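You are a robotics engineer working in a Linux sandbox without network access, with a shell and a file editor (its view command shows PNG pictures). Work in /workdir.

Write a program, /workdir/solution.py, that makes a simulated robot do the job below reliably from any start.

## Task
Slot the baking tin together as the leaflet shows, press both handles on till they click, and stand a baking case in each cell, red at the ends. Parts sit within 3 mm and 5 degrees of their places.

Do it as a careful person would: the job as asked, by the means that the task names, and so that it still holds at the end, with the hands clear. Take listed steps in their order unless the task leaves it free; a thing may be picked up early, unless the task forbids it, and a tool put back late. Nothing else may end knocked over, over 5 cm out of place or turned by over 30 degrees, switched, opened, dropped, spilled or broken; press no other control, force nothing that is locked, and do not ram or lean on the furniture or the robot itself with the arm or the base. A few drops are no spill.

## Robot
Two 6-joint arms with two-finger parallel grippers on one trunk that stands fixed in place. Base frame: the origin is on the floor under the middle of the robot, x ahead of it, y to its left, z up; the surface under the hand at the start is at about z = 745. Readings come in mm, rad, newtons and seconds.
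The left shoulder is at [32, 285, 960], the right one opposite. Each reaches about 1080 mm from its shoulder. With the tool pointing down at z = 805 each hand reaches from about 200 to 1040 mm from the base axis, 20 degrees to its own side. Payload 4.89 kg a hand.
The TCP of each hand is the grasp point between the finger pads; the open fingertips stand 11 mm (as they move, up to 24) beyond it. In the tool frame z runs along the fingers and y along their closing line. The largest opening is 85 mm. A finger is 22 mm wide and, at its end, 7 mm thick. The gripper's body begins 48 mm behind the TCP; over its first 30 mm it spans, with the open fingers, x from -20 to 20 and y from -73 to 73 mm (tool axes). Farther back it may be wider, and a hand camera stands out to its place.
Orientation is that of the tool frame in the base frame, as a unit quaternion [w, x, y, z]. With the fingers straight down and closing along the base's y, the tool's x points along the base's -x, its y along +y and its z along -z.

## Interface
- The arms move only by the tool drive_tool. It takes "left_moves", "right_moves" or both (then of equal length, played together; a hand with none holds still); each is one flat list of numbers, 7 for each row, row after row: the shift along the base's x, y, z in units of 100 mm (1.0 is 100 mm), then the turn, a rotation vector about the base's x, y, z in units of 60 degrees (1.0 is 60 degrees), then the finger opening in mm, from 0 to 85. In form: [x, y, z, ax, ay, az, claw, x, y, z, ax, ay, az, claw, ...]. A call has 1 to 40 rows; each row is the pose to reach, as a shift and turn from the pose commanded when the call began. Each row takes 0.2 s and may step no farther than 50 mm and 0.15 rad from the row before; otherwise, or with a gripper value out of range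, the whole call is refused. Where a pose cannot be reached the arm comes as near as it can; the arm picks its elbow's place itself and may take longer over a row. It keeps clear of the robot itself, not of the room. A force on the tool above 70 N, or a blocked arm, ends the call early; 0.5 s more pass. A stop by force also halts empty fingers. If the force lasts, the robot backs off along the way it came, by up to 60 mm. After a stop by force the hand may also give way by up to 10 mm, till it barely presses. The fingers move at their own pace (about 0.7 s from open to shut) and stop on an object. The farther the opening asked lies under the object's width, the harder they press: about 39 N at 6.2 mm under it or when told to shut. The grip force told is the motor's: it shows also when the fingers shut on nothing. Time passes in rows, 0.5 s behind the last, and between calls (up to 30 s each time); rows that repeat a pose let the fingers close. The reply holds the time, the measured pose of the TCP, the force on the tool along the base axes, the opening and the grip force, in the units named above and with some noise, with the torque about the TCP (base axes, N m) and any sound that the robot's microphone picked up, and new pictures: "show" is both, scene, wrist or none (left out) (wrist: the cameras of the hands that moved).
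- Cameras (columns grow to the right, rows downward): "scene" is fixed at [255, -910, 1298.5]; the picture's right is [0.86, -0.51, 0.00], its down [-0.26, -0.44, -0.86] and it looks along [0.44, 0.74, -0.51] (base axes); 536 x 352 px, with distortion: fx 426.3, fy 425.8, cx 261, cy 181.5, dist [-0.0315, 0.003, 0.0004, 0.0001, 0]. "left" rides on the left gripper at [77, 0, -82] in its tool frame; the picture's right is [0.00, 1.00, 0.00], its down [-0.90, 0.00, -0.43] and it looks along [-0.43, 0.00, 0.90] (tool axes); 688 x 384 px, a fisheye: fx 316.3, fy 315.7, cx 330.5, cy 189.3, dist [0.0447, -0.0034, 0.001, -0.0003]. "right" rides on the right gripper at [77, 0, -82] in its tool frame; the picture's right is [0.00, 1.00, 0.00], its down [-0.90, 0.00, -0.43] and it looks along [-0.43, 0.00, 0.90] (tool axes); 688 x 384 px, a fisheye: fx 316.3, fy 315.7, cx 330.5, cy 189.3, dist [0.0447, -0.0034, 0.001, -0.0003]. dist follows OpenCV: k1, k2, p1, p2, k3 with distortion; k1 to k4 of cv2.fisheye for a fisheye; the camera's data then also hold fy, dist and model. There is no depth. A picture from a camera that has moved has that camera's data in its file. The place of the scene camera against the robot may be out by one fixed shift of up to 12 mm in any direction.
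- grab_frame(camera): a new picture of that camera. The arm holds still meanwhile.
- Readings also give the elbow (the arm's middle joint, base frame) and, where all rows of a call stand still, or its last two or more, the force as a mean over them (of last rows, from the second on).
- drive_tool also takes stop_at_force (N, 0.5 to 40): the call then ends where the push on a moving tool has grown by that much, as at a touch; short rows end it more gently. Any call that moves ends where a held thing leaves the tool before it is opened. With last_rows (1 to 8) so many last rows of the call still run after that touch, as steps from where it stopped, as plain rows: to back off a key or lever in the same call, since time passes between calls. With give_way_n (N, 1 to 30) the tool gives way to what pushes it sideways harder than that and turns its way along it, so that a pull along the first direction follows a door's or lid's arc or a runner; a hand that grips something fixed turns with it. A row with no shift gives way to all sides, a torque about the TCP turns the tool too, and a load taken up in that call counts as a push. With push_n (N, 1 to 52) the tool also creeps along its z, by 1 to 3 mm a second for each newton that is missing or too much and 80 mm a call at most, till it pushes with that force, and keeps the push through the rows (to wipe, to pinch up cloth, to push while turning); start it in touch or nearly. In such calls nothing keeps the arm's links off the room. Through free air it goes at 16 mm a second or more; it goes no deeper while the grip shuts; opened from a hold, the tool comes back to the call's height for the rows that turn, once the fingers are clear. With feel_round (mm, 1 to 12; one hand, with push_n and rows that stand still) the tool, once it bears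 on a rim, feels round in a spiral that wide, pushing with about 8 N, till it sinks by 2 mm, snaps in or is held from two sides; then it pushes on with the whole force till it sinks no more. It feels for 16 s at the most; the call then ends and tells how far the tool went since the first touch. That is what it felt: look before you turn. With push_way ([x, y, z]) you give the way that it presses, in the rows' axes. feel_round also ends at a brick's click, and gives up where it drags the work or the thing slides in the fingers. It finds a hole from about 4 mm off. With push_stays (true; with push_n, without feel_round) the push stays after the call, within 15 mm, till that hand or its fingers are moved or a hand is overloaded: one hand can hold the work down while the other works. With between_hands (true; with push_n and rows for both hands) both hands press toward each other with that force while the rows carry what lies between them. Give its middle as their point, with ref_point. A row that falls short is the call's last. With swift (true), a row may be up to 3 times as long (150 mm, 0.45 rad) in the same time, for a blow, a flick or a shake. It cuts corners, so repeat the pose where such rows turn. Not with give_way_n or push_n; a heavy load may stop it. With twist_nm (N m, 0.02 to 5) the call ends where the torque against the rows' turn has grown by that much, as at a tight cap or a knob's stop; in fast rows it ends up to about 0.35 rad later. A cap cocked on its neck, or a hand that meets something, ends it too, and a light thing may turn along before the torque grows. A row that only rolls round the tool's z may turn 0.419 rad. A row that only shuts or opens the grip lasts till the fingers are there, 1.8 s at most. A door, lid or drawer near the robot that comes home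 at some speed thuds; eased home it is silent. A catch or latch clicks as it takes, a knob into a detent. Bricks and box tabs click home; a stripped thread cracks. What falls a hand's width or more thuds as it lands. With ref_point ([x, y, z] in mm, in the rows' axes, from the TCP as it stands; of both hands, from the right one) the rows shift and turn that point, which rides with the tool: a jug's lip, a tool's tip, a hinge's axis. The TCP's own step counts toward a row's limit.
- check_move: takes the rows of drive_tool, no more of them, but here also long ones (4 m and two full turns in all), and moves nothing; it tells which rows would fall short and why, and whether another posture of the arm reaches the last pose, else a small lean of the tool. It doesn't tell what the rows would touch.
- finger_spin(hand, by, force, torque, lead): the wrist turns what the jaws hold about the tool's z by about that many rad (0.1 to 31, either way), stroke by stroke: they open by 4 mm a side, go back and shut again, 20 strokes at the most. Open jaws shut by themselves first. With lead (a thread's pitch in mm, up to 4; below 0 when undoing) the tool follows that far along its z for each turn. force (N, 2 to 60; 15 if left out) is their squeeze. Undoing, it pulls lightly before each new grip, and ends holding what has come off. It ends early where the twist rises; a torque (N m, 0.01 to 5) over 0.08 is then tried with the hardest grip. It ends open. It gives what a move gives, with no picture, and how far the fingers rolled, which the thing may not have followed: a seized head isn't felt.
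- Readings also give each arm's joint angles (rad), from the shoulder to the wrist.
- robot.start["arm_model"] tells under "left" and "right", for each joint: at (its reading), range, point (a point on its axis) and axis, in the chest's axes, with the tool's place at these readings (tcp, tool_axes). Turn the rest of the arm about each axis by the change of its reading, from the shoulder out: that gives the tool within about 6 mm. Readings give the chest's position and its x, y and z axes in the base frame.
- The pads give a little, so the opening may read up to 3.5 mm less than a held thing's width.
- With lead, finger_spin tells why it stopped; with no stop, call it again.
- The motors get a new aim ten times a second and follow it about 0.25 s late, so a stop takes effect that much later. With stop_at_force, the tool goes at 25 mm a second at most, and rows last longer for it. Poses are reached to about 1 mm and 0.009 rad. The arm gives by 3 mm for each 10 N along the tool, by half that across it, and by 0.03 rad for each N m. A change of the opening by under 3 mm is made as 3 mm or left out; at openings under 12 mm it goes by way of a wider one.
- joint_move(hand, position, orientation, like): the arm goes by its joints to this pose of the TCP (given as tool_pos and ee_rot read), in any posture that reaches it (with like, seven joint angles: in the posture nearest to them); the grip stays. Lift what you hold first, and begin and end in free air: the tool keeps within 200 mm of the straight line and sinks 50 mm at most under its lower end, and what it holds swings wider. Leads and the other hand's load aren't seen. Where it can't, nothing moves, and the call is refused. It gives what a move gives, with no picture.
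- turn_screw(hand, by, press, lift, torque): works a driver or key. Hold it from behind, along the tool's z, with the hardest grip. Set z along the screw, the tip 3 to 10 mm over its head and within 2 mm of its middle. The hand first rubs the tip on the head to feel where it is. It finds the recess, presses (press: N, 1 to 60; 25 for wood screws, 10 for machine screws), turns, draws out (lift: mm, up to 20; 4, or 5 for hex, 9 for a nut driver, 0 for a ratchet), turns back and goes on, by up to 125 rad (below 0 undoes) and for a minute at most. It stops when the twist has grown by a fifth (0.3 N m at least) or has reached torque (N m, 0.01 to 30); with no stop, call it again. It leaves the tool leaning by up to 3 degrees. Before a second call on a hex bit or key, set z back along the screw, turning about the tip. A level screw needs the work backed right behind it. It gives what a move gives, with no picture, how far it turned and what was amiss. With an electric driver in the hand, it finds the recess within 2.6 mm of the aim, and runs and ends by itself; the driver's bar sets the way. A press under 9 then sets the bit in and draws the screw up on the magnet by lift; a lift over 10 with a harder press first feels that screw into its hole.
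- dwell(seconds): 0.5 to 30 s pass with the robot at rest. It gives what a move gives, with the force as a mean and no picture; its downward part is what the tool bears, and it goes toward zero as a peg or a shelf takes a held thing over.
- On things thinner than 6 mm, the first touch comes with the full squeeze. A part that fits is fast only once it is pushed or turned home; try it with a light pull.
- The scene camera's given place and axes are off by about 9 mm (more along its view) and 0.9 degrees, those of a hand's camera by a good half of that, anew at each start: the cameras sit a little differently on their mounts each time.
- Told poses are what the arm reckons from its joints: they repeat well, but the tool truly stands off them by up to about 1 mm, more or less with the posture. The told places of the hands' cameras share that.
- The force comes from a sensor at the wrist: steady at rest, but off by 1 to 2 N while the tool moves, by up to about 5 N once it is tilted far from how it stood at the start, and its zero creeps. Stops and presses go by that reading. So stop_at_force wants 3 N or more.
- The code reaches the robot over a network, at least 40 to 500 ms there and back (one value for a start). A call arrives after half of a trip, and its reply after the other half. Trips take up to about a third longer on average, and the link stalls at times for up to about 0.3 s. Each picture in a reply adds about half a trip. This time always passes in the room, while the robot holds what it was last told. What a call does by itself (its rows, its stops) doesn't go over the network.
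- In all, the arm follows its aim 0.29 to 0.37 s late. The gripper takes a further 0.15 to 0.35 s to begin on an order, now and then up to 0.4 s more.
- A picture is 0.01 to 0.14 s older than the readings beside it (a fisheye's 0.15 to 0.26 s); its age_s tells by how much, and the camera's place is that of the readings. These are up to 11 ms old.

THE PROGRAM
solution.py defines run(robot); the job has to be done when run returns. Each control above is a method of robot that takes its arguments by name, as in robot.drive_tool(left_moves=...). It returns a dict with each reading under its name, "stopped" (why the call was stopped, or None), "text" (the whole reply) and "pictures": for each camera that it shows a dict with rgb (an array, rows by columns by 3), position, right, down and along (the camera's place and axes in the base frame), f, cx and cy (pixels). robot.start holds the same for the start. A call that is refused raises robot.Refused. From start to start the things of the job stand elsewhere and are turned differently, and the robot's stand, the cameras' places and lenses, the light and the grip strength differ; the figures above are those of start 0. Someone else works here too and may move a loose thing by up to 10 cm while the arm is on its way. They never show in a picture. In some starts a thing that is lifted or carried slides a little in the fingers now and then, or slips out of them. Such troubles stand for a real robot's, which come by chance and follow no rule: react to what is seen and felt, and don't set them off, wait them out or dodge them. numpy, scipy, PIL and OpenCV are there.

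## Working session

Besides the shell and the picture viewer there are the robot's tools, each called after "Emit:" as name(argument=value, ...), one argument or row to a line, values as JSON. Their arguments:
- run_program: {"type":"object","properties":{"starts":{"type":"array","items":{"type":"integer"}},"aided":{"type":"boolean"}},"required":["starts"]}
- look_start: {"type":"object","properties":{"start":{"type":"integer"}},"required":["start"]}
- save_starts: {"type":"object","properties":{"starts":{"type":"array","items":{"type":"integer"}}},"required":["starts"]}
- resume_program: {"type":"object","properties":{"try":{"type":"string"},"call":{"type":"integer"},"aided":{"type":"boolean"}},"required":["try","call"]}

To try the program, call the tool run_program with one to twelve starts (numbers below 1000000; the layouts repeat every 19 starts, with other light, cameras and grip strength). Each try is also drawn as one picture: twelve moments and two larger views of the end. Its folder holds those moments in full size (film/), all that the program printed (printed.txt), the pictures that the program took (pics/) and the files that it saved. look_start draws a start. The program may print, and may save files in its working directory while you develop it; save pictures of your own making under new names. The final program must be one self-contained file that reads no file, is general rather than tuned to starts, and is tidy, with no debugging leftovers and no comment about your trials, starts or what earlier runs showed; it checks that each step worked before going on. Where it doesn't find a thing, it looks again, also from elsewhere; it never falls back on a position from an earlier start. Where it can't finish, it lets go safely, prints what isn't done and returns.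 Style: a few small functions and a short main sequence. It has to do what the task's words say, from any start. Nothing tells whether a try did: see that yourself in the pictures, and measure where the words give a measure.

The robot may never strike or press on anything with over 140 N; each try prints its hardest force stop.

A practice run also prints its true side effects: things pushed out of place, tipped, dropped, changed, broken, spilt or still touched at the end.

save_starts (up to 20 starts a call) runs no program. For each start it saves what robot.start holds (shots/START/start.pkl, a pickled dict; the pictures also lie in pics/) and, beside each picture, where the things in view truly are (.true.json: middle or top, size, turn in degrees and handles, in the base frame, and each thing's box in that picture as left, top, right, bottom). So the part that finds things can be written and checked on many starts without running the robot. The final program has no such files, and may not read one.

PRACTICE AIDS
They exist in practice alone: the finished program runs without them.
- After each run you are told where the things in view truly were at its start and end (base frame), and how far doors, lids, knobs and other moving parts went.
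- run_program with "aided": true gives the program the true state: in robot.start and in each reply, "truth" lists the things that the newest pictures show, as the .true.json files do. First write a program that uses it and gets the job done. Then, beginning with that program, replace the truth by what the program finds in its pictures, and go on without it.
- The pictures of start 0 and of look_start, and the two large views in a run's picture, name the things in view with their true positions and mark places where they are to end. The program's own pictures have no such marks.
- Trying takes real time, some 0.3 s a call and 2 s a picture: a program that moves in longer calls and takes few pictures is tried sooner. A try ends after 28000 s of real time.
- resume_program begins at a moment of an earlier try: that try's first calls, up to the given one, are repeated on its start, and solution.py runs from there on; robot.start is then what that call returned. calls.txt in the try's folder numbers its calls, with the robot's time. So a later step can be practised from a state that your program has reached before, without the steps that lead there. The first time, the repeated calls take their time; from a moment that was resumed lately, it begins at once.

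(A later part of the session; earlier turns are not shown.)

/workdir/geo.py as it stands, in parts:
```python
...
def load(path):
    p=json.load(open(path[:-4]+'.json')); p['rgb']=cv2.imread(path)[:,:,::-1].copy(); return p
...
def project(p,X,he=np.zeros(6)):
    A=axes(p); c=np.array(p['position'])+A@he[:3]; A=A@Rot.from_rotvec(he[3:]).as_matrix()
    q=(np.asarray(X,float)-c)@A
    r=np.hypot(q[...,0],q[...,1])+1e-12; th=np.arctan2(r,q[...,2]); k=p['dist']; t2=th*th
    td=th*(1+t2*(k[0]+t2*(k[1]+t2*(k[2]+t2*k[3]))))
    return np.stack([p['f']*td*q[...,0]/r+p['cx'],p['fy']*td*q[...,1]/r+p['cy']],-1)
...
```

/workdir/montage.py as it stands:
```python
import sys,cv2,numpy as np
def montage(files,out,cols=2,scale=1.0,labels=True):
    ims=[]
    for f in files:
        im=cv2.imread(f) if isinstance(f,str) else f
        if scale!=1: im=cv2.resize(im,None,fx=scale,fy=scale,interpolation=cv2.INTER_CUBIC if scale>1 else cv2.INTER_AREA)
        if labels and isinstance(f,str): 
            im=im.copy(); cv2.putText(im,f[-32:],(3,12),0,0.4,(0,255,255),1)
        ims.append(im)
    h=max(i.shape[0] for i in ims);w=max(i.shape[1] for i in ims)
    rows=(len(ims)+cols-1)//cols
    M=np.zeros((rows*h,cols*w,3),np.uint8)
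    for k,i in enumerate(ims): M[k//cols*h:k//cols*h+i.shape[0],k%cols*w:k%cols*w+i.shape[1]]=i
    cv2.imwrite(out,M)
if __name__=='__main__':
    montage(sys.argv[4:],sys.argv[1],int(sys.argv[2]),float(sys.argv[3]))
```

Emit:
run_program(
  starts=[0,4,7,8,10,11,15],
  aided=true,
)

```text
start 0: the program ran to its end; ended at 42 s after 14 calls; force stops 0; side effects: none; picture: runs/005_start0/film.png
truly, at the start (base frame, mm): tin base middle [687.0, -166.0, 773.0], turned -92.0 degrees; long tin wall middle [743.0, 145.0, 777.0], turned -90.0 degrees; long tin wall middle [821.0, 145.0, 777.0], turned -90.0 degrees; short tin wall middle [548.0, 145.0, 777.0], turned -90.0 degrees; short tin wall middle [626.0, 145.0, 777.0], turned -90.0 degrees; long divider middle [782.0, 145.0, 777.0], turned -90.0 degrees; short divider middle [587.0, 145.0, 777.0], turned -90.0 degrees; short divider middle [665.0, 145.0, 777.0], turned -90.0 degrees; short divider middle [704.0, 145.0, 777.0], turned -90.0 degrees; red baking case middle [554.0, -354.0, 783.0], turned 13.0 degrees; red baking case middle [653.0, -460.0, 783.0], turned 74.0 degrees; cream baking case middle [566.0, -470.0, 783.0], turned -85.0 degrees; cream baking case middle [641.0, -383.0, 783.0], turned -91.0 degrees; cream baking case middle [647.0, -553.0, 783.0], turned -88.0 degrees; cream baking case middle [713.0, -374.0, 783.0], turned -161.0 degrees; red baking case middle [569.0, -555.0, 783.0], turned -91.0 degrees
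truly, at the end (base frame, mm): tin base middle [687.0, -166.0, 773.0], turned -92.0 degrees; long tin wall middle [743.0, 145.0, 777.0], turned -90.0 degrees; long tin wall middle [821.0, 145.0, 777.0], turned -90.0 degrees; short tin wall middle [548.0, 145.0, 777.0], turned -90.0 degrees; short tin wall middle [626.0, 145.0, 777.0], turned -90.0 degrees; long divider middle [782.0, 145.0, 777.0], turned -90.0 degrees; short divider middle [587.0, 145.0, 777.0], turned -90.0 degrees; short divider middle [665.0, 145.0, 777.0], turned -90.0 degrees; short divider middle [704.0, 145.0, 777.0], turned -90.0 degrees; red baking case middle [554.0, -354.0, 783.0], turned 13.0 degrees; red baking case middle [653.0, -460.0, 783.0], turned 74.0 degrees; cream baking case middle [566.0, -470.0, 783.0], turned -85.0 degrees; cream baking case middle [641.0, -383.0, 783.0], turned -91.0 degrees; cream baking case middle [647.0, -553.0, 783.0], turned -88.0 degrees; cream baking case middle [713.0, -374.0, 783.0], turned -161.0 degrees; red baking case middle [569.0, -555.0, 783.0], turned -91.0 degrees
cal left short 38.9 None
cal left short 44.7 None

start 4: the program ran to its end; ended at 43 s after 14 calls; force stops 0; side effects: none; picture: runs/005_start4/film.png
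truly, at the start (base frame, mm): tin base middle [667.0, -9.0, 773.0], turned -100.0 degrees; long tin wall middle [694.0, 295.0, 777.0], turned -90.0 degrees; long tin wall middle [772.0, 295.0, 777.0], turned -90.0 degrees; short tin wall middle [499.0, 295.0, 777.0], turned -90.0 degrees; short tin wall middle [577.0, 295.0, 777.0], turned -90.0 degrees; long divider middle [733.0, 295.0, 777.0], turned -90.0 degrees; short divider middle [538.0, 295.0, 777.0], turned -90.0 degrees; short divider middle [616.0, 295.0, 777.0], turned -90.0 degrees; short divider middle [655.0, 295.0, 777.0], turned -90.0 degrees; red baking case middle [507.0, -165.0, 780.0], turned -113.0 degrees; red baking case middle [600.0, -300.0, 783.0], turned 125.0 degrees; cream baking case middle [495.0, -311.0, 783.0], turned 110.0 degrees; cream baking case middle [593.0, -220.0, 783.0], turned -93.0 degrees; cream baking case middle [593.0, -390.0, 783.0], turned -90.0 degrees; cream baking case middle [677.0, -235.0, 783.0], turned -87.0 degrees; red baking case middle [515.0, -390.0, 783.0], turned -93.0 degrees
truly, at the end (base frame, mm): tin base middle [667.0, -9.0, 773.0], turned -100.0 degrees; long tin wall middle [694.0, 295.0, 777.0], turned -90.0 degrees; long tin wall middle [772.0, 295.0, 777.0], turned -90.0 degrees; short tin wall middle [499.0, 295.0, 777.0], turned -90.0 degrees; short tin wall middle [577.0, 295.0, 777.0], turned -90.0 degrees; long divider middle [733.0, 295.0, 777.0], turned -90.0 degrees; short divider middle [538.0, 295.0, 777.0], turned -90.0 degrees; short divider middle [616.0, 295.0, 777.0], turned -90.0 degrees; short divider middle [655.0, 295.0, 777.0], turned -90.0 degrees; red baking case middle [507.0, -165.0, 780.0], turned -113.0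 degrees; red baking case middle [600.0, -300.0, 783.0], turned 125.0 degrees; cream baking case middle [495.0, -311.0, 783.0], turned 110.0 degrees; cream baking case middle [593.0, -220.0, 783.0], turned -93.0 degrees; cream baking case middle [593.0, -390.0, 783.0], turned -90.0 degrees; cream baking case middle [677.0, -235.0, 783.0], turned -87.0 degrees; red baking case middle [515.0, -390.0, 783.0], turned -93.0 degrees

start 7: the program ran to its end; ended at 45 s after 14 calls; force stops 0; side effects: none; picture: runs/005_start7/film.png
truly, at the start (base frame, mm): tin base middle [525.0, 9.0, 773.0], turned 171.0 degrees; long tin wall middle [594.0, 305.0, 777.0], turned -95.0 degrees; long tin wall middle [672.0, 298.0, 777.0], turned -95.0 degrees; short tin wall middle [400.0, 321.0, 777.0], turned -95.0 degrees; short tin wall middle [477.0, 314.0, 777.0], turned -95.0 degrees; long divider middle [633.0, 302.0, 777.0], turned -95.0 degrees; short divider middle [438.0, 318.0, 777.0], turned -95.0 degrees; short divider middle [516.0, 311.0, 777.0], turned -95.0 degrees; short divider middle [555.0, 308.0, 777.0], turned -95.0 degrees; red baking case middle [365.0, -187.0, 781.0], turned -52.0 degrees; red baking case middle [544.0, -289.0, 783.0], turned -17.0 degrees; cream baking case middle [391.0, -277.0, 783.0], turned -153.0 degrees; cream baking case middle [508.0, -162.0, 779.0], turned 171.0 degrees; cream baking case middle [498.0, -410.0, 783.0], turned -55.0 degrees; cream baking case middle [589.0, -208.0, 783.0], turned 57.0 degrees; red baking case middle [394.0, -386.0, 783.0], turned -140.0 degrees
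truly, at the end (base frame, mm): tin base middle [525.0, 9.0, 773.0], turned 171.0 degrees; long tin wall middle [594.0, 305.0, 777.0], turned -95.0 degrees; long tin wall middle [672.0, 298.0, 777.0], turned -95.0 degrees; short tin wall middle [400.0, 321.0, 777.0], turned -95.0 degrees; short tin wall middle [477.0, 314.0, 777.0], turned -95.0 degrees; long divider middle [633.0, 302.0, 777.0], turned -95.0 degrees; short divider middle [438.0, 318.0, 777.0], turned -95.0 degrees; short divider middle [516.0, 311.0, 777.0], turned -95.0 degrees; short divider middle [555.0, 308.0, 777.0], turned -95.0 degrees; red baking case middle [365.0, -187.0, 781.0], turned -52.0 degrees; red baking case middle [544.0, -289.0, 783.0], turned -17.0 degrees; cream baking case middle [391.0, -277.0, 783.0], turned -153.0 degrees; cream baking case middle [508.0, -162.0, 779.0], turned 171.0 degrees; cream baking case middle [498.0, -410.0, 783.0], turned -55.0 degrees; cream baking case middle [589.0, -208.0, 783.0], turned 57.0 degrees; red baking case middle [394.0, -386.0, 783.0], turned -140.0 degrees

start 8: the program ran to its end; ended at 43 s after 14 calls; force stops 0; side effects: none; picture: runs/005_start8/film.png
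truly, at the start (base frame, mm): tin base middle [616.0, 1.0, 773.0], turned -91.0 degrees; long tin wall middle [644.0, 300.0, 777.0], turned -89.0 degrees; long tin wall middle [722.0, 302.0, 777.0], turned -89.0 degrees; short tin wall middle [449.0, 296.0, 777.0], turned -89.0 degrees; short tin wall middle [527.0, 297.0, 777.0], turned -89.0 degrees; long divider middle [683.0, 301.0, 777.0], turned -89.0 degrees; short divider middle [488.0, 296.0, 777.0], turned -89.0 degrees; short divider middle [566.0, 298.0, 777.0], turned -89.0 degrees; short divider middle [605.0, 299.0, 777.0], turned -89.0 degrees; red baking case middle [483.0, -129.0, 767.0], turned 165.0 degrees; red baking case middle [546.0, -287.0, 783.0], turned 77.0 degrees; cream baking case middle [429.0, -304.0, 783.0], turned -64.0 degrees; cream baking case middle [544.0, -215.0, 783.0], turned -93.0 degrees; cream baking case middle [544.0, -385.0, 783.0], turned -90.0 degrees; cream baking case middle [639.0, -202.0, 783.0], turned -136.0 degrees; red baking case middle [466.0, -385.0, 783.0], turned -93.0 degrees
truly, at the end (base frame, mm): tin base middle [616.0, 1.0, 773.0], turned -91.0 degrees; long tin wall middle [644.0, 300.0, 777.0], turned -89.0 degrees; long tin wall middle [722.0, 302.0, 777.0], turned -89.0 degrees; short tin wall middle [449.0, 296.0, 777.0], turned -89.0 degrees; short tin wall middle [527.0, 297.0, 777.0], turned -89.0 degrees; long divider middle [683.0, 301.0, 777.0], turned -89.0 degrees; short divider middle [488.0, 296.0, 777.0], turned -89.0 degrees; short divider middle [566.0, 298.0, 777.0], turned -89.0 degrees; short divider middle [605.0, 299.0, 777.0], turned -89.0 degrees; red baking case middle [483.0, -129.0, 767.0], turned 165.0 degrees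; red baking case middle [546.0, -287.0, 783.0], turned 77.0 degrees; cream baking case middle [429.0, -304.0, 783.0], turned -64.0 degrees; cream baking case middle [544.0, -215.0, 783.0], turned -93.0 degrees; cream baking case middle [544.0, -385.0, 783.0], turned -90.0 degrees; cream baking case middle [639.0, -202.0, 783.0], turned -136.0 degrees; red baking case middle [466.0, -385.0, 783.0], turned -93.0 degrees

start 10: the program ran to its end; ended at 41 s after 14 calls; force stops 0; side effects: none; picture: runs/005_start10/film.png
truly, at the start (base frame, mm): tin base middle [588.0, -76.0, 773.0], turned 19.0 degrees; long tin wall middle [643.0, 195.0, 777.0], turned -90.0 degrees; long tin wall middle [721.0, 195.0, 777.0], turned -90.0 degrees; short tin wall middle [448.0, 195.0, 777.0], turned -90.0 degrees; short tin wall middle [526.0, 195.0, 777.0], turned -90.0 degrees; long divider middle [682.0, 195.0, 777.0], turned -90.0 degrees; short divider middle [487.0, 195.0, 777.0], turned -90.0 degrees; short divider middle [565.0, 195.0, 777.0], turned -90.0 degrees; short divider middle [604.0, 195.0, 777.0], turned -90.0 degrees; red baking case middle [439.0, -321.0, 783.0], turned -150.0 degrees; red baking case middle [543.0, -405.0, 783.0], turned -90.0 degrees; cream baking case middle [465.0, -405.0, 783.0], turned -87.0 degrees; cream baking case middle [524.0, -292.0, 783.0], turned -146.0 degrees; cream baking case middle [531.0, -483.0, 783.0], turned 101.0 degrees; cream baking case middle [623.0, -314.0, 783.0], turned -57.0 degrees; red baking case middle [465.0, -490.0, 783.0], turned -93.0 degrees
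truly, at the end (base frame, mm): tin base middle [588.0, -76.0, 773.0], turned 19.0 degrees; long tin wall middle [643.0, 195.0, 777.0], turned -90.0 degrees; long tin wall middle [721.0, 195.0, 777.0], turned -90.0 degrees; short tin wall middle [448.0, 195.0, 777.0], turned -90.0 degrees; short tin wall middle [526.0, 195.0, 777.0], turned -90.0 degrees; long divider middle [682.0, 195.0, 777.0], turned -90.0 degrees; short divider middle [487.0, 195.0, 777.0], turned -90.0 degrees; short divider middle [565.0, 195.0, 777.0], turned -90.0 degrees; short divider middle [604.0, 195.0, 777.0], turned -90.0 degrees; red baking case middle [439.0, -321.0, 783.0], turned -150.0 degrees; red baking case middle [543.0, -405.0, 783.0], turned -90.0 degrees; cream baking case middle [465.0, -405.0, 783.0], turned -87.0 degrees; cream baking case middle [524.0, -292.0, 783.0], turned -146.0 degrees; cream baking case middle [531.0, -483.0, 783.0], turned 101.0 degrees; cream baking case middle [623.0, -314.0, 783.0], turned -57.0 degrees; red baking case middle [465.0, -490.0, 783.0], turned -93.0 degrees

start 11: the program ran to its end; ended at 43 s after 14 calls; force stops 0; side effects: none; picture: runs/005_start11/film.png
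truly, at the start (base frame, mm): tin base middle [469.0, -104.0, 773.0], turned 3.0 degrees; long tin wall middle [543.0, 195.0, 777.0], turned -90.0 degrees; long tin wall middle [621.0, 195.0, 777.0], turned -90.0 degrees; short tin wall middle [348.0, 195.0, 777.0], turned -90.0 degrees; short tin wall middle [426.0, 195.0, 777.0], turned -90.0 degrees; long divider middle [582.0, 195.0, 777.0], turned -90.0 degrees; short divider middle [387.0, 195.0, 777.0], turned -90.0 degrees; short divider middle [465.0, 195.0, 777.0], turned -90.0 degrees; short divider middle [504.0, 195.0, 777.0], turned -90.0 degrees; red baking case middle [331.0, -261.0, 779.0], turned -8.0 degrees; red baking case middle [417.0, -399.0, 783.0], turned 54.0 degrees; cream baking case middle [335.0, -415.0, 783.0], turned -131.0 degrees; cream baking case middle [443.0, -320.0, 783.0], turned -93.0 degrees; cream baking case middle [431.0, -502.0, 783.0], turned -91.0 degrees; cream baking case middle [527.0, -263.0, 779.0], turned -68.0 degrees; red baking case middle [336.0, -490.0, 783.0], turned -6.0 degrees
truly, at the end (base frame, mm): tin base middle [469.0, -104.0, 773.0], turned 3.0 degrees; long tin wall middle [543.0, 195.0, 777.0], turned -90.0 degrees; long tin wall middle [621.0, 195.0, 777.0], turned -90.0 degrees; short tin wall middle [348.0, 195.0, 777.0], turned -90.0 degrees; short tin wall middle [426.0, 195.0, 777.0], turned -90.0 degrees; long divider middle [582.0, 195.0, 777.0], turned -90.0 degrees; short divider middle [387.0, 195.0, 777.0], turned -90.0 degrees; short divider middle [465.0, 195.0, 777.0], turned -90.0 degrees; short divider middle [504.0, 195.0, 777.0], turned -90.0 degrees; red baking case middle [331.0, -261.0, 779.0], turned -8.0 degrees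; red baking case middle [417.0, -399.0, 783.0], turned 54.0 degrees; cream baking case middle [335.0, -415.0, 783.0], turned -131.0 degrees; cream baking case middle [443.0, -320.0, 783.0], turned -93.0 degrees; cream baking case middle [431.0, -502.0, 783.0], turned -91.0 degrees; cream baking case middle [527.0, -263.0, 779.0], turned -68.0 degrees; red baking case middle [336.0, -490.0, 783.0], turned -6.0 degrees

start 15: the program ran to its end; ended at 44 s after 14 calls; force stops 0; side effects: none; picture: runs/005_start15/film.png
truly, at the start (base frame, mm): tin base middle [712.0, 36.0, 773.0], turned -6.0 degrees; long tin wall middle [744.0, 295.0, 777.0], turned -90.0 degrees; long tin wall middle [822.0, 295.0, 777.0], turned -90.0 degrees; short tin wall middle [549.0, 295.0, 777.0], turned -90.0 degrees; short tin wall middle [627.0, 295.0, 777.0], turned -90.0 degrees; long divider middle [783.0, 295.0, 777.0], turned -90.0 degrees; short divider middle [588.0, 295.0, 777.0], turned -90.0 degrees; short divider middle [666.0, 295.0, 777.0], turned -90.0 degrees; short divider middle [705.0, 295.0, 777.0], turned -90.0 degrees; red baking case middle [527.0, -164.0, 779.0], turned 21.0 degrees; red baking case middle [643.0, -305.0, 783.0], turned -90.0 degrees; cream baking case middle [565.0, -305.0, 783.0], turned -87.0 degrees; cream baking case middle [630.0, -203.0, 783.0], turned 66.0 degrees; cream baking case middle [657.0, -369.0, 783.0], turned 103.0 degrees; cream baking case middle [727.0, -235.0, 783.0], turned -87.0 degrees; red baking case middle [534.0, -374.0, 783.0], turned -29.0 degrees
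truly, at the end (base frame, mm): tin base middle [712.0, 36.0, 773.0], turned -6.0 degrees; long tin wall middle [744.0, 295.0, 777.0], turned -90.0 degrees; long tin wall middle [822.0, 295.0, 777.0], turned -90.0 degrees; short tin wall middle [549.0, 295.0, 777.0], turned -90.0 degrees; short tin wall middle [627.0, 295.0, 777.0], turned -90.0 degrees; long divider middle [783.0, 295.0, 777.0], turned -90.0 degrees; short divider middle [588.0, 295.0, 777.0], turned -90.0 degrees; short divider middle [666.0, 295.0, 777.0], turned -90.0 degrees; short divider middle [705.0, 295.0, 777.0], turned -90.0 degrees; red baking case middle [527.0, -164.0, 779.0], turned 21.0 degrees; red baking case middle [643.0, -305.0, 783.0], turned -90.0 degrees; cream baking case middle [565.0, -305.0, 783.0], turned -87.0 degrees; cream baking case middle [630.0, -203.0, 783.0], turned 66.0 degrees; cream baking case middle [657.0, -369.0, 783.0], turned 103.0 degrees; cream baking case middle [727.0, -235.0, 783.0], turned -87.0 degrees; red baking case middle [534.0, -374.0, 783.0], turned -29.0 degrees
cal right short 23.9 None
```

```bash
cd /workdir; ls runs runs/004*; df -h . | tail -1
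```

```text
runs:
002_start0
003_start0
005_start0
005_start10
005_start11
005_start15
005_start4
005_start7
005_start8
/dev/vda        252G  1.7G   80G   3% /ls: cannot access 'runs/004*': No such file or directory
```

```bash
cd /workdir; ls . runs/005_start0; python3 - <<'E'
import pickle,numpy as np,cv2
from montage import montage
log=pickle.load(open('runs/005_start8/log.pkl','rb'))
ims=[p['rgb'][:,:,::-1] for tag,P,r in log for h,p in P.items()]
montage(ims[:6]+ims[10:13],'tmp/a.png',3,0.85)
E
```

```text
.:
ba.py
basic.py
geo.py
main1.py
montage.py
pics
runs
shots
solution.py
start0
tmp

runs/005_start0:
calls.txt
film
film.png
log.pkl
pics
printed.txt
solution.py
```

View /workdir/tmp/a.png

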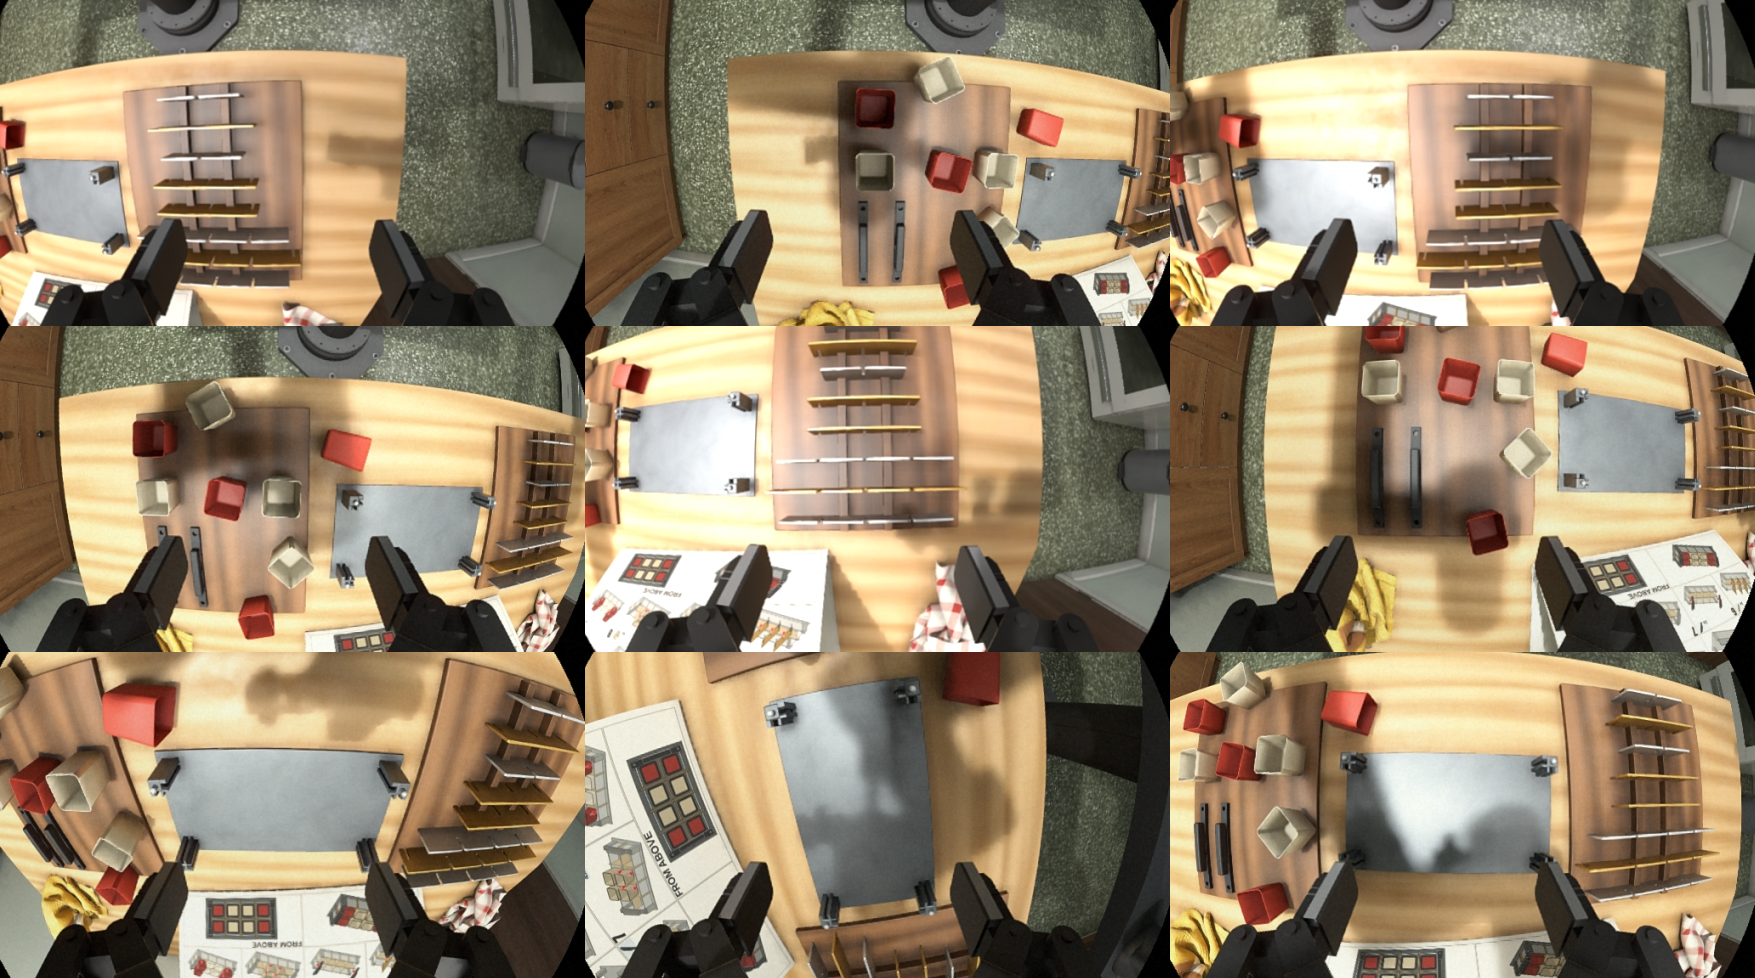

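```bash
cd /workdir; mkdir -p src; cat > src/a_head.py <<'E'
"""Slot the divided baking tin together, press its handles on and fill its cells.

Every part is found by fitting a model of its edges to pictures from the hand cameras.
Lengths are in mm, poses are 4 x 4 matrices in the base frame unless a name says otherwise.
"""
from collections import namedtuple

import cv2
import numpy as np
from scipy.optimize import least_squares
from scipy.spatial.transform import Rotation

inv, norm = np.linalg.inv, np.linalg.norm


class Trouble(Exception):
    """A step that did not work."""


# ---------------------------------------------------------------- poses

def shift(x=0.0, y=0.0, z=0.0):
    pose = np.eye(4)
    pose[:3, 3] = x, y, z
    return pose


def turn(axis, degrees):
    pose = np.eye(4)
    pose[:3, :3] = Rotation.from_euler(axis, degrees, degrees=True).as_matrix()
    return pose


def nudged(poses, steps):
    """Poses moved by steps: a shift and a rotation vector about their own origins, in base axes."""
    steps = np.asarray(steps, float)
    out = np.array(np.broadcast_to(poses, steps.shape[:-1] + (4, 4)))
    out[..., :3, :3] = Rotation.from_rotvec(steps[..., 3:]).as_matrix() @ out[..., :3, :3]
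    out[..., :3, 3] += steps[..., :3]
    return out


def step_between(a, b):
    """The step that takes pose a to pose b."""
    return np.r_[b[:3, 3] - a[:3, 3], Rotation.from_matrix(b[:3, :3] @ a[:3, :3].T).as_rotvec()]


def carry(pose, points):
    return np.asarray(points, float) @ pose[:3, :3].T + pose[:3, 3]


def heading(pose):
    return np.degrees(np.arctan2(pose[1, 0], pose[0, 0]))


def lean(pose):
    return np.degrees(np.arccos(np.clip(pose[2, 2], -1, 1)))


def grid(*axes):
    return np.stack(np.meshgrid(*axes, indexing="ij"), -1).reshape(-1, len(axes)).astype(float)


E
cat > src/b_models.py <<'E'
# ---------------------------------------------------------------- models of the parts

# edges: rows of point, direction and the normals of the two faces that meet there
# boxes: solid blocks that hide what lies behind them; body: points that show the part's colour
Model = namedtuple("Model", "name colour edges boxes body")

FLOOR, PLATE_HEIGHT, POST_TOP, PEG_TOP = 4.0, 44.0, 48.0, 56.0
POST_X, POST_Y, PITCH = 120.0, 62.0, 58.0
CASE_WIDTH, CASE_FOOT, CASE_HEIGHT = 47.0, 38.0, 56.0
BAR, GRIP = (140.0, 14.0, 8.0), (80.0, 12.0, 22.0)


def prism(outline, low, high, taper=1.0, spacing=3.0):
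    """Edge samples of an anticlockwise outline raised from low (scaled by taper) to high."""
    top = np.c_[outline, np.full(len(outline), high)]
    foot = np.c_[np.multiply(outline, taper), np.full(len(outline), low)]
    sides = np.cross(np.roll(top, -1, 0) - top, top - foot)
    sides /= norm(sides, axis=1, keepdims=True)
    lines = []
    for i in range(len(top)):
        lines += [(top[i - 1], top[i], sides[i - 1], (0, 0, 1)),
                  (foot[i - 1], foot[i], sides[i - 1], (0, 0, -1)),
                  (foot[i], top[i], sides[i - 1], sides[i])]
    rows = []
    for a, b, one, other in lines:
        count = round(norm(b - a) / spacing)
        rows += [(a + (b - a) * (k + 0.5) / count, (b - a) / norm(b - a), one, other) for k in range(count)]
    return np.array(rows, float)


def rectangle(x0, x1, y0, y1):
    return np.array([(x0, y0), (x1, y0), (x1, y1), (x0, y1)], float)


def moved_edges(edges, pose):
    out = edges @ pose[:3, :3].T
    out[:, 0] += pose[:3, 3]
    return out


def moved_boxes(boxes, pose):
    """Boxes under a pose that only mirrors them or turns them by right angles."""
    return np.sort(carry(pose, boxes), axis=1)


def base_model():
    """The tin's base; its origin lies on the table under its middle."""
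    post = [(114.3, 56.3), (114.3, 50), (128, 50), (128, 70), (108, 70), (108, 56.3)]
    ring = np.radians(np.arange(0, 360, 45))
    peg = np.c_[POST_X + 3 * np.cos(ring), POST_Y + 3 * np.sin(ring)]
    corner = np.concatenate([prism(post, FLOOR, POST_TOP), prism(peg, PEG_TOP - 1.5, PEG_TOP - 0.5)])
    blocks = np.array([[(114.3, 50, 0), (128, 70, POST_TOP)], [(108, 56.3, 0), (128, 70, POST_TOP)]])
    mirrors = [np.diag([sx, sy, 1, 1]) for sx, sy in grid((-1, 1), (-1, 1))]
    edges = [prism(rectangle(-136, 136, -78, 78), 0, FLOOR)] + [moved_edges(corner, m) for m in mirrors]
    boxes = [[[(-136, -78, 0), (136, 78, FLOOR)]]] + [moved_boxes(blocks, m) for m in mirrors]
    return Model("tin base", "grey", np.concatenate(edges), np.concatenate(boxes),
                 grid(np.linspace(-120, 120, 7), np.linspace(-66, 66, 4), [FLOOR]))


def plate_model(name, colour, length, top_notches, low_notches):
    """An upright plate along x; its origin is the middle of its lower edge."""
    end, high = length / 2, PLATE_HEIGHT
    notch = [(-3.9, 0), (-1.9, 2.5), (-1.9, 22), (1.9, 22), (1.9, 2.5), (3.9, 0)]
    outline = [(-end, 0)] + [(x + u, v) for x in low_notches for u, v in notch] + [(end, 0)]
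    outline += [(end, high - 1.5), (end - 1.5, high)]
    outline += [(x - u, high - v) for x in top_notches[::-1] for u, v in notch]
    outline += [(1.5 - end, high), (-end, high - 1.5)]
    return Model(name, colour, moved_edges(prism(outline, -1.5, 1.5), turn("x", 90)),
                 np.array([[(-end, -1.5, 0), (end, 1.5, high)]]),
                 grid(np.linspace(5 - end, end - 5, 12), [0], [high - 10, high - 5]))


def handle_model():
    """A handle along x; its origin is the middle of its underside."""
    (length, width, thick), (grip, narrow, high) = BAR, GRIP
    ring = np.radians(np.arange(0, -360, -45))
    edges = [prism(rectangle(-length / 2, length / 2, -width / 2, width / 2), 0, thick),
             prism(rectangle(-grip / 2, grip / 2, -narrow / 2, narrow / 2), thick, high)]
    for y in (-POST_Y, POST_Y):
        hole = prism(np.c_[y + 3.3 * np.cos(ring), 3.3 * np.sin(ring)], 0, thick)
        hole = hole[abs(hole[:, 1, 2]) < 0.5]
        hole[:, 2] = hole[:, 3]
        edges.append(hole)
    boxes = np.array([[(-length / 2, -width / 2, 0), (length / 2, width / 2, thick)],
                      [(-grip / 2, -narrow / 2, 0), (grip / 2, narrow / 2, high)]])
    body = np.r_[grid(np.linspace(-67, 67, 12), (-3, 3), [4]), grid(np.linspace(-36, 36, 8), [0], (12, 18))]
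    return Model("handle", "black", np.concatenate(edges), boxes, body)


def case_model(colour):
    """A baking case; its origin is the middle of its foot."""
    half, cut = CASE_WIDTH / 2, 3.0
    outline = np.concatenate([carry(turn("z", a), [(half, half - cut, 0), (half - cut, half, 0)])[:, :2]
                              for a in (0, 90, 180, 270)])
    edges = prism(outline, 0, CASE_HEIGHT, CASE_FOOT / CASE_WIDTH)
    body = np.r_[grid((-15, 0, 15), (-15, 0, 15), [5]), grid((-19, 0, 19), (-19, 0, 19), (28, 52))]
    return Model(colour + " baking case", colour, edges, np.array([[(-17, -17, 1), (17, 17, 50)]], float), body)


def joined(model, part, place):
    """The model with a part fixed to it."""
    return model._replace(edges=np.concatenate([model.edges, moved_edges(part.edges, place)]),
                          boxes=np.concatenate([model.boxes, moved_boxes(part.boxes, place)]))


BASE, HANDLE, CREAM_CASE, RED_CASE = base_model(), handle_model(), case_model("cream"), case_model("red")
CROSSINGS = (-PITCH, 0, PITCH)
LONG_WALL = plate_model("long wall", "grey", 226, CROSSINGS, ())
SHORT_WALL = plate_model("short wall", "grey", 110, (0,), ())
LONG_DIVIDER = plate_model("long divider", "gold", 260, CROSSINGS, (-POST_X, POST_X))
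SHORT_DIVIDER = plate_model("short divider", "gold", 144, (), (-POST_Y, 0, POST_Y))


E
cat > src/c_vision.py <<'E'
# ---------------------------------------------------------------- pictures

def sample(image, pixels, how=cv2.INTER_LINEAR):
    """The image's values at any array of pixel places; zero outside of it."""
    flat = pixels.reshape(-1, 2).astype(np.float32)
    padded = np.resize(flat, (len(flat) // 1000 + 1, 1000, 2))
    values = cv2.remap(image, padded, None, how).reshape(-1, *image.shape[2:])
    return values[:len(flat)].reshape(pixels.shape[:-1] + image.shape[2:])


def hidden(eye, points, boxes, margin=0.3):
    """Which points lie behind or inside one of the boxes, shrunk by the margin."""
    rays = (points - eye)[:, None] + 1e-9
    a, b = (boxes[:, 0] + margin - eye) / rays, (boxes[:, 1] - margin - eye) / rays
    enter, leave = np.minimum(a, b).max(2), np.maximum(a, b).min(2)
    return ((enter < leave) & (enter < 1) & (leave > 0)).any(1)


def fingertip(gap):
    """How far the fingertips stand beyond the TCP at this opening."""
    return np.interp(gap, (0, 20, 40, 60, 85), (24, 23.7, 22, 18.5, 11))


def gripper_boxes(gap):
    """Blocks that cover the fingers and their links, in the tool frame."""
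    tip, inner = fingertip(gap), gap / 2
    one = np.array([[(-12, inner - 1, tip - 45), (12, inner + 10, tip + 1.5)],
                    [(-12, inner, tip - 45), (12, inner + 15, tip - 15)],
                    [(-20, 0, -90), (20, inner + 36, tip - 40)]])
    return np.concatenate([one, moved_boxes(one, np.diag([1, -1, 1, 1]))])


class View:
    """A picture from a hand camera, with the camera's place corrected by its mount."""

    def __init__(self, picture, tool, gap, mount, white):
        self.picture, self.tool, self.gap, self.white = picture, tool, gap, white
        axes = np.c_[picture["right"], picture["down"], picture["along"]]
        self.told = shift(*picture["position"])
        self.told[:3, :3] = Rotation.from_matrix(axes).as_matrix()
        self.pose = self.told @ mount
        tone = cv2.GaussianBlur(np.log(picture["rgb"].astype(np.float32) + 20), (0, 0), 0.6)
        tone = 2 * tone - tone.mean(2, keepdims=True)
        self.slopes = [cv2.Scharr(tone, -1, dx, 1 - dx) / 32 for dx in (1, 0)]
        self.clear = self.clear_mask()
        self.maps = {}

    def pixels(self, local):
        """Fisheye projection of points in the camera's frame."""
        p = self.picture
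        radius = np.hypot(local[..., 0], local[..., 1]) + 1e-9
        angle = np.minimum(np.arctan2(radius, local[..., 2]), 1.5)
        scale = angle * np.polyval([*p["dist"][::-1], 1], angle * angle) / radius
        return local[..., :2] * scale[..., None] * (p["f"], p["fy"]) + (p["cx"], p["cy"])

    def project(self, points):
        return self.pixels(carry(inv(self.pose), points))

    def clear_mask(self):
        """1 where the picture shows the room, 0 on the gripper and beyond the lens's circle."""
        mask = (cv2.blur(self.picture["rgb"].max(2), (5, 5)) > 4).astype(np.float32)
        mask[:, 60:-60] = 1
        for low, high in gripper_boxes(self.gap):
            points = carry(self.tool, grid(*np.linspace(low, high, 4).T))
            cv2.fillConvexPoly(mask, cv2.convexHull(self.project(points).astype(np.int32)), 0)
        return cv2.erode(mask, np.ones((7, 7)), borderValue=0)

    def tints(self):
        """Log red over green and green over blue, less those of grey, and log brightness."""
        tone = np.log(cv2.GaussianBlur(self.picture["rgb"].astype(np.float32), (0, 0), 1) + 4)
        return tone[..., 0] - tone[..., 1] - self.white[0], tone[..., 1] - tone[..., 2] - self.white[1], tone[..., 1]

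    def colour(self, name):
        """How well each pixel matches a named colour, from 0 to 1."""
        if name not in self.maps:
            rg, gb, light = self.tints()
            margins = {"grey": (0.17 - rg, 0.17 - gb, rg + 0.12, light - 3.0),
                       "black": (0.12 - rg, 0.12 - gb, (5.0 - light) / 4),
                       "gold": (gb - 0.42, 0.6 - rg),
                       "red": (rg - gb - 0.3, rg - 0.4),
                       "cream": (gb - 0.06, 0.19 - rg, gb - rg + 0.02, 0.36 - gb, light - 3.5)}[name]
            self.maps[name] = np.clip(0.5 + np.min(margins, 0) / 0.08, 0, 1) * self.clear
        return self.maps[name]

    def edge_field(self, blur):
        """Edge strength times the cosine and sine of twice the edge normal's angle, spread by blur pixels."""
        if blur not in self.maps:
            gx, gy = self.slopes
            field = np.dstack([(gx * gx - gy * gy).mean(2), 2 * (gx * gy).mean(2)])
            field *= (self.clear / ((gx * gx + gy * gy).mean(2) + 0.05 ** 2))[..., None]
            field = cv2.GaussianBlur(field, (0, 0), blur) * max(1, blur / 1.5)
            self.maps[blur] = field / np.maximum(1, norm(field, axis=2, keepdims=True))
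        return self.maps[blur]


# ---------------------------------------------------------------- fitting a model to pictures

FLAT, UPRIGHT, FREE = [0, 1, 5], [0, 1, 2, 5], [0, 1, 2, 3, 4, 5]
RANDOM = np.random.default_rng(0)


def reach_of(model):
    """How far the model's points move for a unit of each of a step's six numbers."""
    return np.r_[np.ones(3), np.full(3, norm(model.edges[:, 0], axis=1).mean())]


def rate(views, model, poses, blur):
    """For each pose, how well the model's edges and colour agree with the pictures, from 0 to 1."""
    edges = model.edges[RANDOM.permutation(len(model.edges))[:160]]
    total = weight = 0
    for view in views:
        local = inv(view.pose) @ poses
        axes, origin = local[:, :3, :3].transpose(0, 2, 1), local[:, None, :3, 3]
        eye = -(axes @ local[:, :3, 3:])[..., 0]
        facing = [eye @ edges[:, k].T > (edges[:, 0] * edges[:, k]).sum(1) for k in (2, 3)]
        at = view.pixels(edges[:, 0] @ axes + origin)
        dx, dy = np.moveaxis(view.pixels((edges[:, 0] + edges[:, 1]) @ axes + origin) - at, -1, 0)
        field = sample(view.edge_field(blur), at)
        match = (field[..., 0] * (dy * dy - dx * dx) - field[..., 1] * 2 * dx * dy) / (dx * dx + dy * dy + 1e-6)
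        seen = (facing[0] | facing[1]) * sample(view.clear, at)
        inside = view.pixels(model.body @ axes + origin)
        colour = sample(view.colour(model.colour), inside).sum(1) / (sample(view.clear, inside).sum(1) + 1)
        total += (match * seen).sum(1) * 0.7 + colour * seen.sum(1) * 0.3
        weight += seen.sum(1)
    return total / (weight + 20)


def search(views, model, seeds, free, blurs=(5, 5, 3, 3, 3, 1.5, 1.5, 1, 1)):
    """Climb from the best seeds while the edges are sharpened; the poses found, best first."""
    poses = np.asarray(seeds)
    scores = np.concatenate([rate(views, model, poses[i:i + 500], blurs[0]) for i in range(0, len(poses), 500)])
    spread = np.isin(range(6), free) / reach_of(model)
    for count, blur in zip(np.linspace(30, 8, len(blurs)).astype(int), blurs):
        poses = poses[np.argsort(-scores)[:count]]
        steps = RANDOM.normal(0, 0.7 * blur, (len(poses), 400 // len(poses), 6)) * spread
        steps[:, 0] = 0
        trials = nudged(np.repeat(poses, steps.shape[1], 0), steps.reshape(-1, 6))
        scores = rate(views, model, trials, blur).reshape(len(poses), -1)
        poses = trials.reshape(len(poses), -1, 4, 4)[np.arange(len(poses)), scores.argmax(1)]
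        scores = scores.max(1)
    return poses[np.argsort(-scores)]


def edge_offsets(view, model, pose, span, screens):
    """For the model's edge samples in sight: how far along its normal the nearest edge in the
    picture lies (pixels), that edge's weight, and how each of a step's numbers moves the sample."""
    eye = carry(inv(pose), view.pose[:3, 3])
    facing = np.einsum("nkc,nc->nk", model.edges[:, 2:], eye - model.edges[:, 0]).max(1) > 0
    edges = model.edges[facing]
    edges = edges[~hidden(eye, edges[:, 0], model.boxes)]
    points = carry(pose, edges[:, 0])
    at = view.project(points)
    along = view.project(carry(pose, edges[:, 0] + edges[:, 1])) - at
    keep = (sample(view.clear, at) > 0.9) & (norm(along, axis=1) > 0.2)
    for frame, boxes in screens:
        keep &= ~hidden(carry(inv(frame), view.pose[:3, 3]), carry(inv(frame), points), boxes, -1.0)
    points, at, along = points[keep], at[keep], along[keep] / norm(along[keep], axis=1, keepdims=True)
    normal = along[:, ::-1] * (1, -1)
    ticks = np.arange(-span - 1, span + 1.1, 0.5)
    strip = (at[:, None] + ticks[:, None] * normal[:, None])[None] + np.multiply.outer((-1, 0, 1), along)[:, :, None]
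    gx, gy = (sample(slope, strip, cv2.INTER_CUBIC).mean(0) for slope in view.slopes)
    across = norm(gx * normal[:, None, :1] + gy * normal[:, None, 1:], axis=2)
    askew = norm(gx * along[:, None, :1] + gy * along[:, None, 1:], axis=2)
    before, mid, after = across[:, :-2], across[:, 1:-1], across[:, 2:]
    offsets = ticks[1:-1] + 0.25 * (before - after) / np.minimum(before - 2 * mid + after, -1e-9)
    strength = np.maximum(mid - askew[:, 1:-1], 0) ** 2
    weights = (mid >= before) & (mid > after)
    weights = weights * strength / (strength + 0.05 ** 2)
    best = (np.arange(len(at)), (weights / (1 + (2 * offsets / span) ** 2)).argmax(1))
    moves = np.stack([((view.project(points + axis) - at) * normal).sum(1) for axis in np.eye(3)], 1)
    return np.clip(offsets[best], -span, span), weights[best], np.c_[moves, np.cross(points - pose[:3, 3], moves)]


def refine(views, model, pose, free, screens=()):
    """Fit the pose to a fraction of a pixel; also gives the share of the edges in sight that were found."""
    damping = np.diag(0.05 * reach_of(model)[free] ** 2)
    for span in (4, 3, 2, 2):
        offsets, weights, moves = map(np.concatenate, zip(*(edge_offsets(v, model, pose, span, screens) for v in views)))
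        moves, step = moves[:, free], np.zeros(6)
        for _ in range(6):
            misses = offsets - moves @ step[free]
            trust = weights / (1 + (misses / (0.3 * span)) ** 2) ** 2
            step[free] = np.linalg.solve(moves.T * trust @ moves + damping, moves.T @ (trust * offsets))
        pose = nudged(pose, step)
    return pose, (weights * (abs(misses) < 1)).sum() / (len(weights) + 10)


E
cat > dev.py <<'E'
import pickle,glob,json,time,sys
for _f in sorted(glob.glob('/workdir/src/[a-c]_*.py')): exec(compile(open(_f).read(),_f,'exec'))
from montage import montage
np.set_printoptions(precision=2,suppress=True,linewidth=160)
def mountof(v): return nudged(np.eye(4),v)
def toolpose(r,h):
    T=shift(*r[h+'_tool_pos']); q=r[h+'_ee_rot']; T[:3,:3]=Rotation.from_quat([*q[1:],q[0]]).as_matrix(); return T
CAM=shift(77,0,-82); CAM[:3,:3]=Rotation.from_matrix(np.c_[[0,1,0],[-.903,0,-.43],[-.43,0,.903]]).as_matrix()
def fileview(path,mount=np.eye(4),gap=85,white=(-.04,0)):
    p=json.load(open(path[:-4]+'.json')); p['rgb']=cv2.imread(path)[:,:,::-1].copy()
    T=shift(*p['position']); T[:3,:3]=Rotation.from_matrix(np.c_[p['right'],p['down'],p['along']]).as_matrix()
    return View(p,T@inv(CAM),gap,mount,white)
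def draw(view,items,scale=2,crop=None,g=.7):
    im=(255*(view.picture['rgb'][:,:,::-1]/255.)**g*(0.75+.25*view.clear[...,None])).astype(np.uint8)
    im=cv2.resize(im,None,fx=scale,fy=scale,interpolation=cv2.INTER_CUBIC); allp=[]
    for k,(m,pose) in enumerate(items):
        eye=carry(inv(pose),view.pose[:3,3]); e=m.edges
        e=e[np.einsum('nkc,nc->nk',e[:,2:],eye-e[:,0]).max(1)>0]; e=e[~hidden(eye,e[:,0],m.boxes)]
        uv=(view.project(carry(pose,e[:,0]))+.5)*scale-.5; allp.append(uv)
        for u,v in uv: cv2.circle(im,(int(u*16),int(v*16)),10,[(0,255,0),(255,0,255),(255,255,0),(0,128,255)][k%4],-1,cv2.LINE_8,4)
    if crop:
        c=np.concatenate(allp); c=((c.min(0)+c.max(0))/2).astype(int); w,h=crop
        x=np.clip(c[0]-w//2,0,im.shape[1]-w);y=np.clip(c[1]-h//2,0,im.shape[0]-h); im=im[y:y+h,x:x+w]
    return im
def ps(p): return '(%.2f %.2f %.2f | yaw %.2f lean %.2f)'%(*p[:3,3],heading(p),lean(p))
M0={'right':mountof([-1.32,3.69,0.23,-0.0061,0.0021,-0.0068]),'left':mountof([1.04,3.22,5.30,-0.0098,0.0078,0.0045])}
E
cat > tmp/t1.py <<'E'
exec(open('/workdir/dev.py').read())
import src
P='runs/003_start0/pics/'
V=[fileview(P+n+'_right.png',M0['right']) for n in '005 007 010 012 015 017 020 022 025 027 030 032 034 037 039 042'.split()]
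p0=shift(687,-166,745)@turn('z',-92)
t=time.time(); p,s=refine(V,BASE,p0,FREE); print(ps(p),s,time.time()-t)
for v in V: 
    q,s=refine([v],BASE,p,FLAT);q6,s6=refine([v],BASE,p,FREE); print(ps(q),'%.2f'%s,ps(q6),'%.2f'%s6)
t=time.time(); q=search(V[:2],BASE,[p0@shift(15,10,0)@turn('z',7)],FLAT); print(ps(q[0]),time.time()-t)
montage([draw(V[i],[(BASE,p)],2.6,(900,600)) for i in (5,6,11,14)],'tmp/a.png',2)
E
sed -i '/import src/d' tmp/t1.py; PYTHONPATH=. python3 tmp/t1.py
```

```text
Traceback (most recent call last):
  File "/workdir/tmp/t1.py", line 1, in <module>
    exec(open('/workdir/dev.py').read())
    ~~~~^^^^^^^^^^^^^^^^^^^^^^^^^^^^^^^^
  File "<string>", line 2, in <module>
  File "/workdir/src/a_head.py", line 8, in <module>
    import cv2
ModuleNotFoundError: No module named 'cv2'
```

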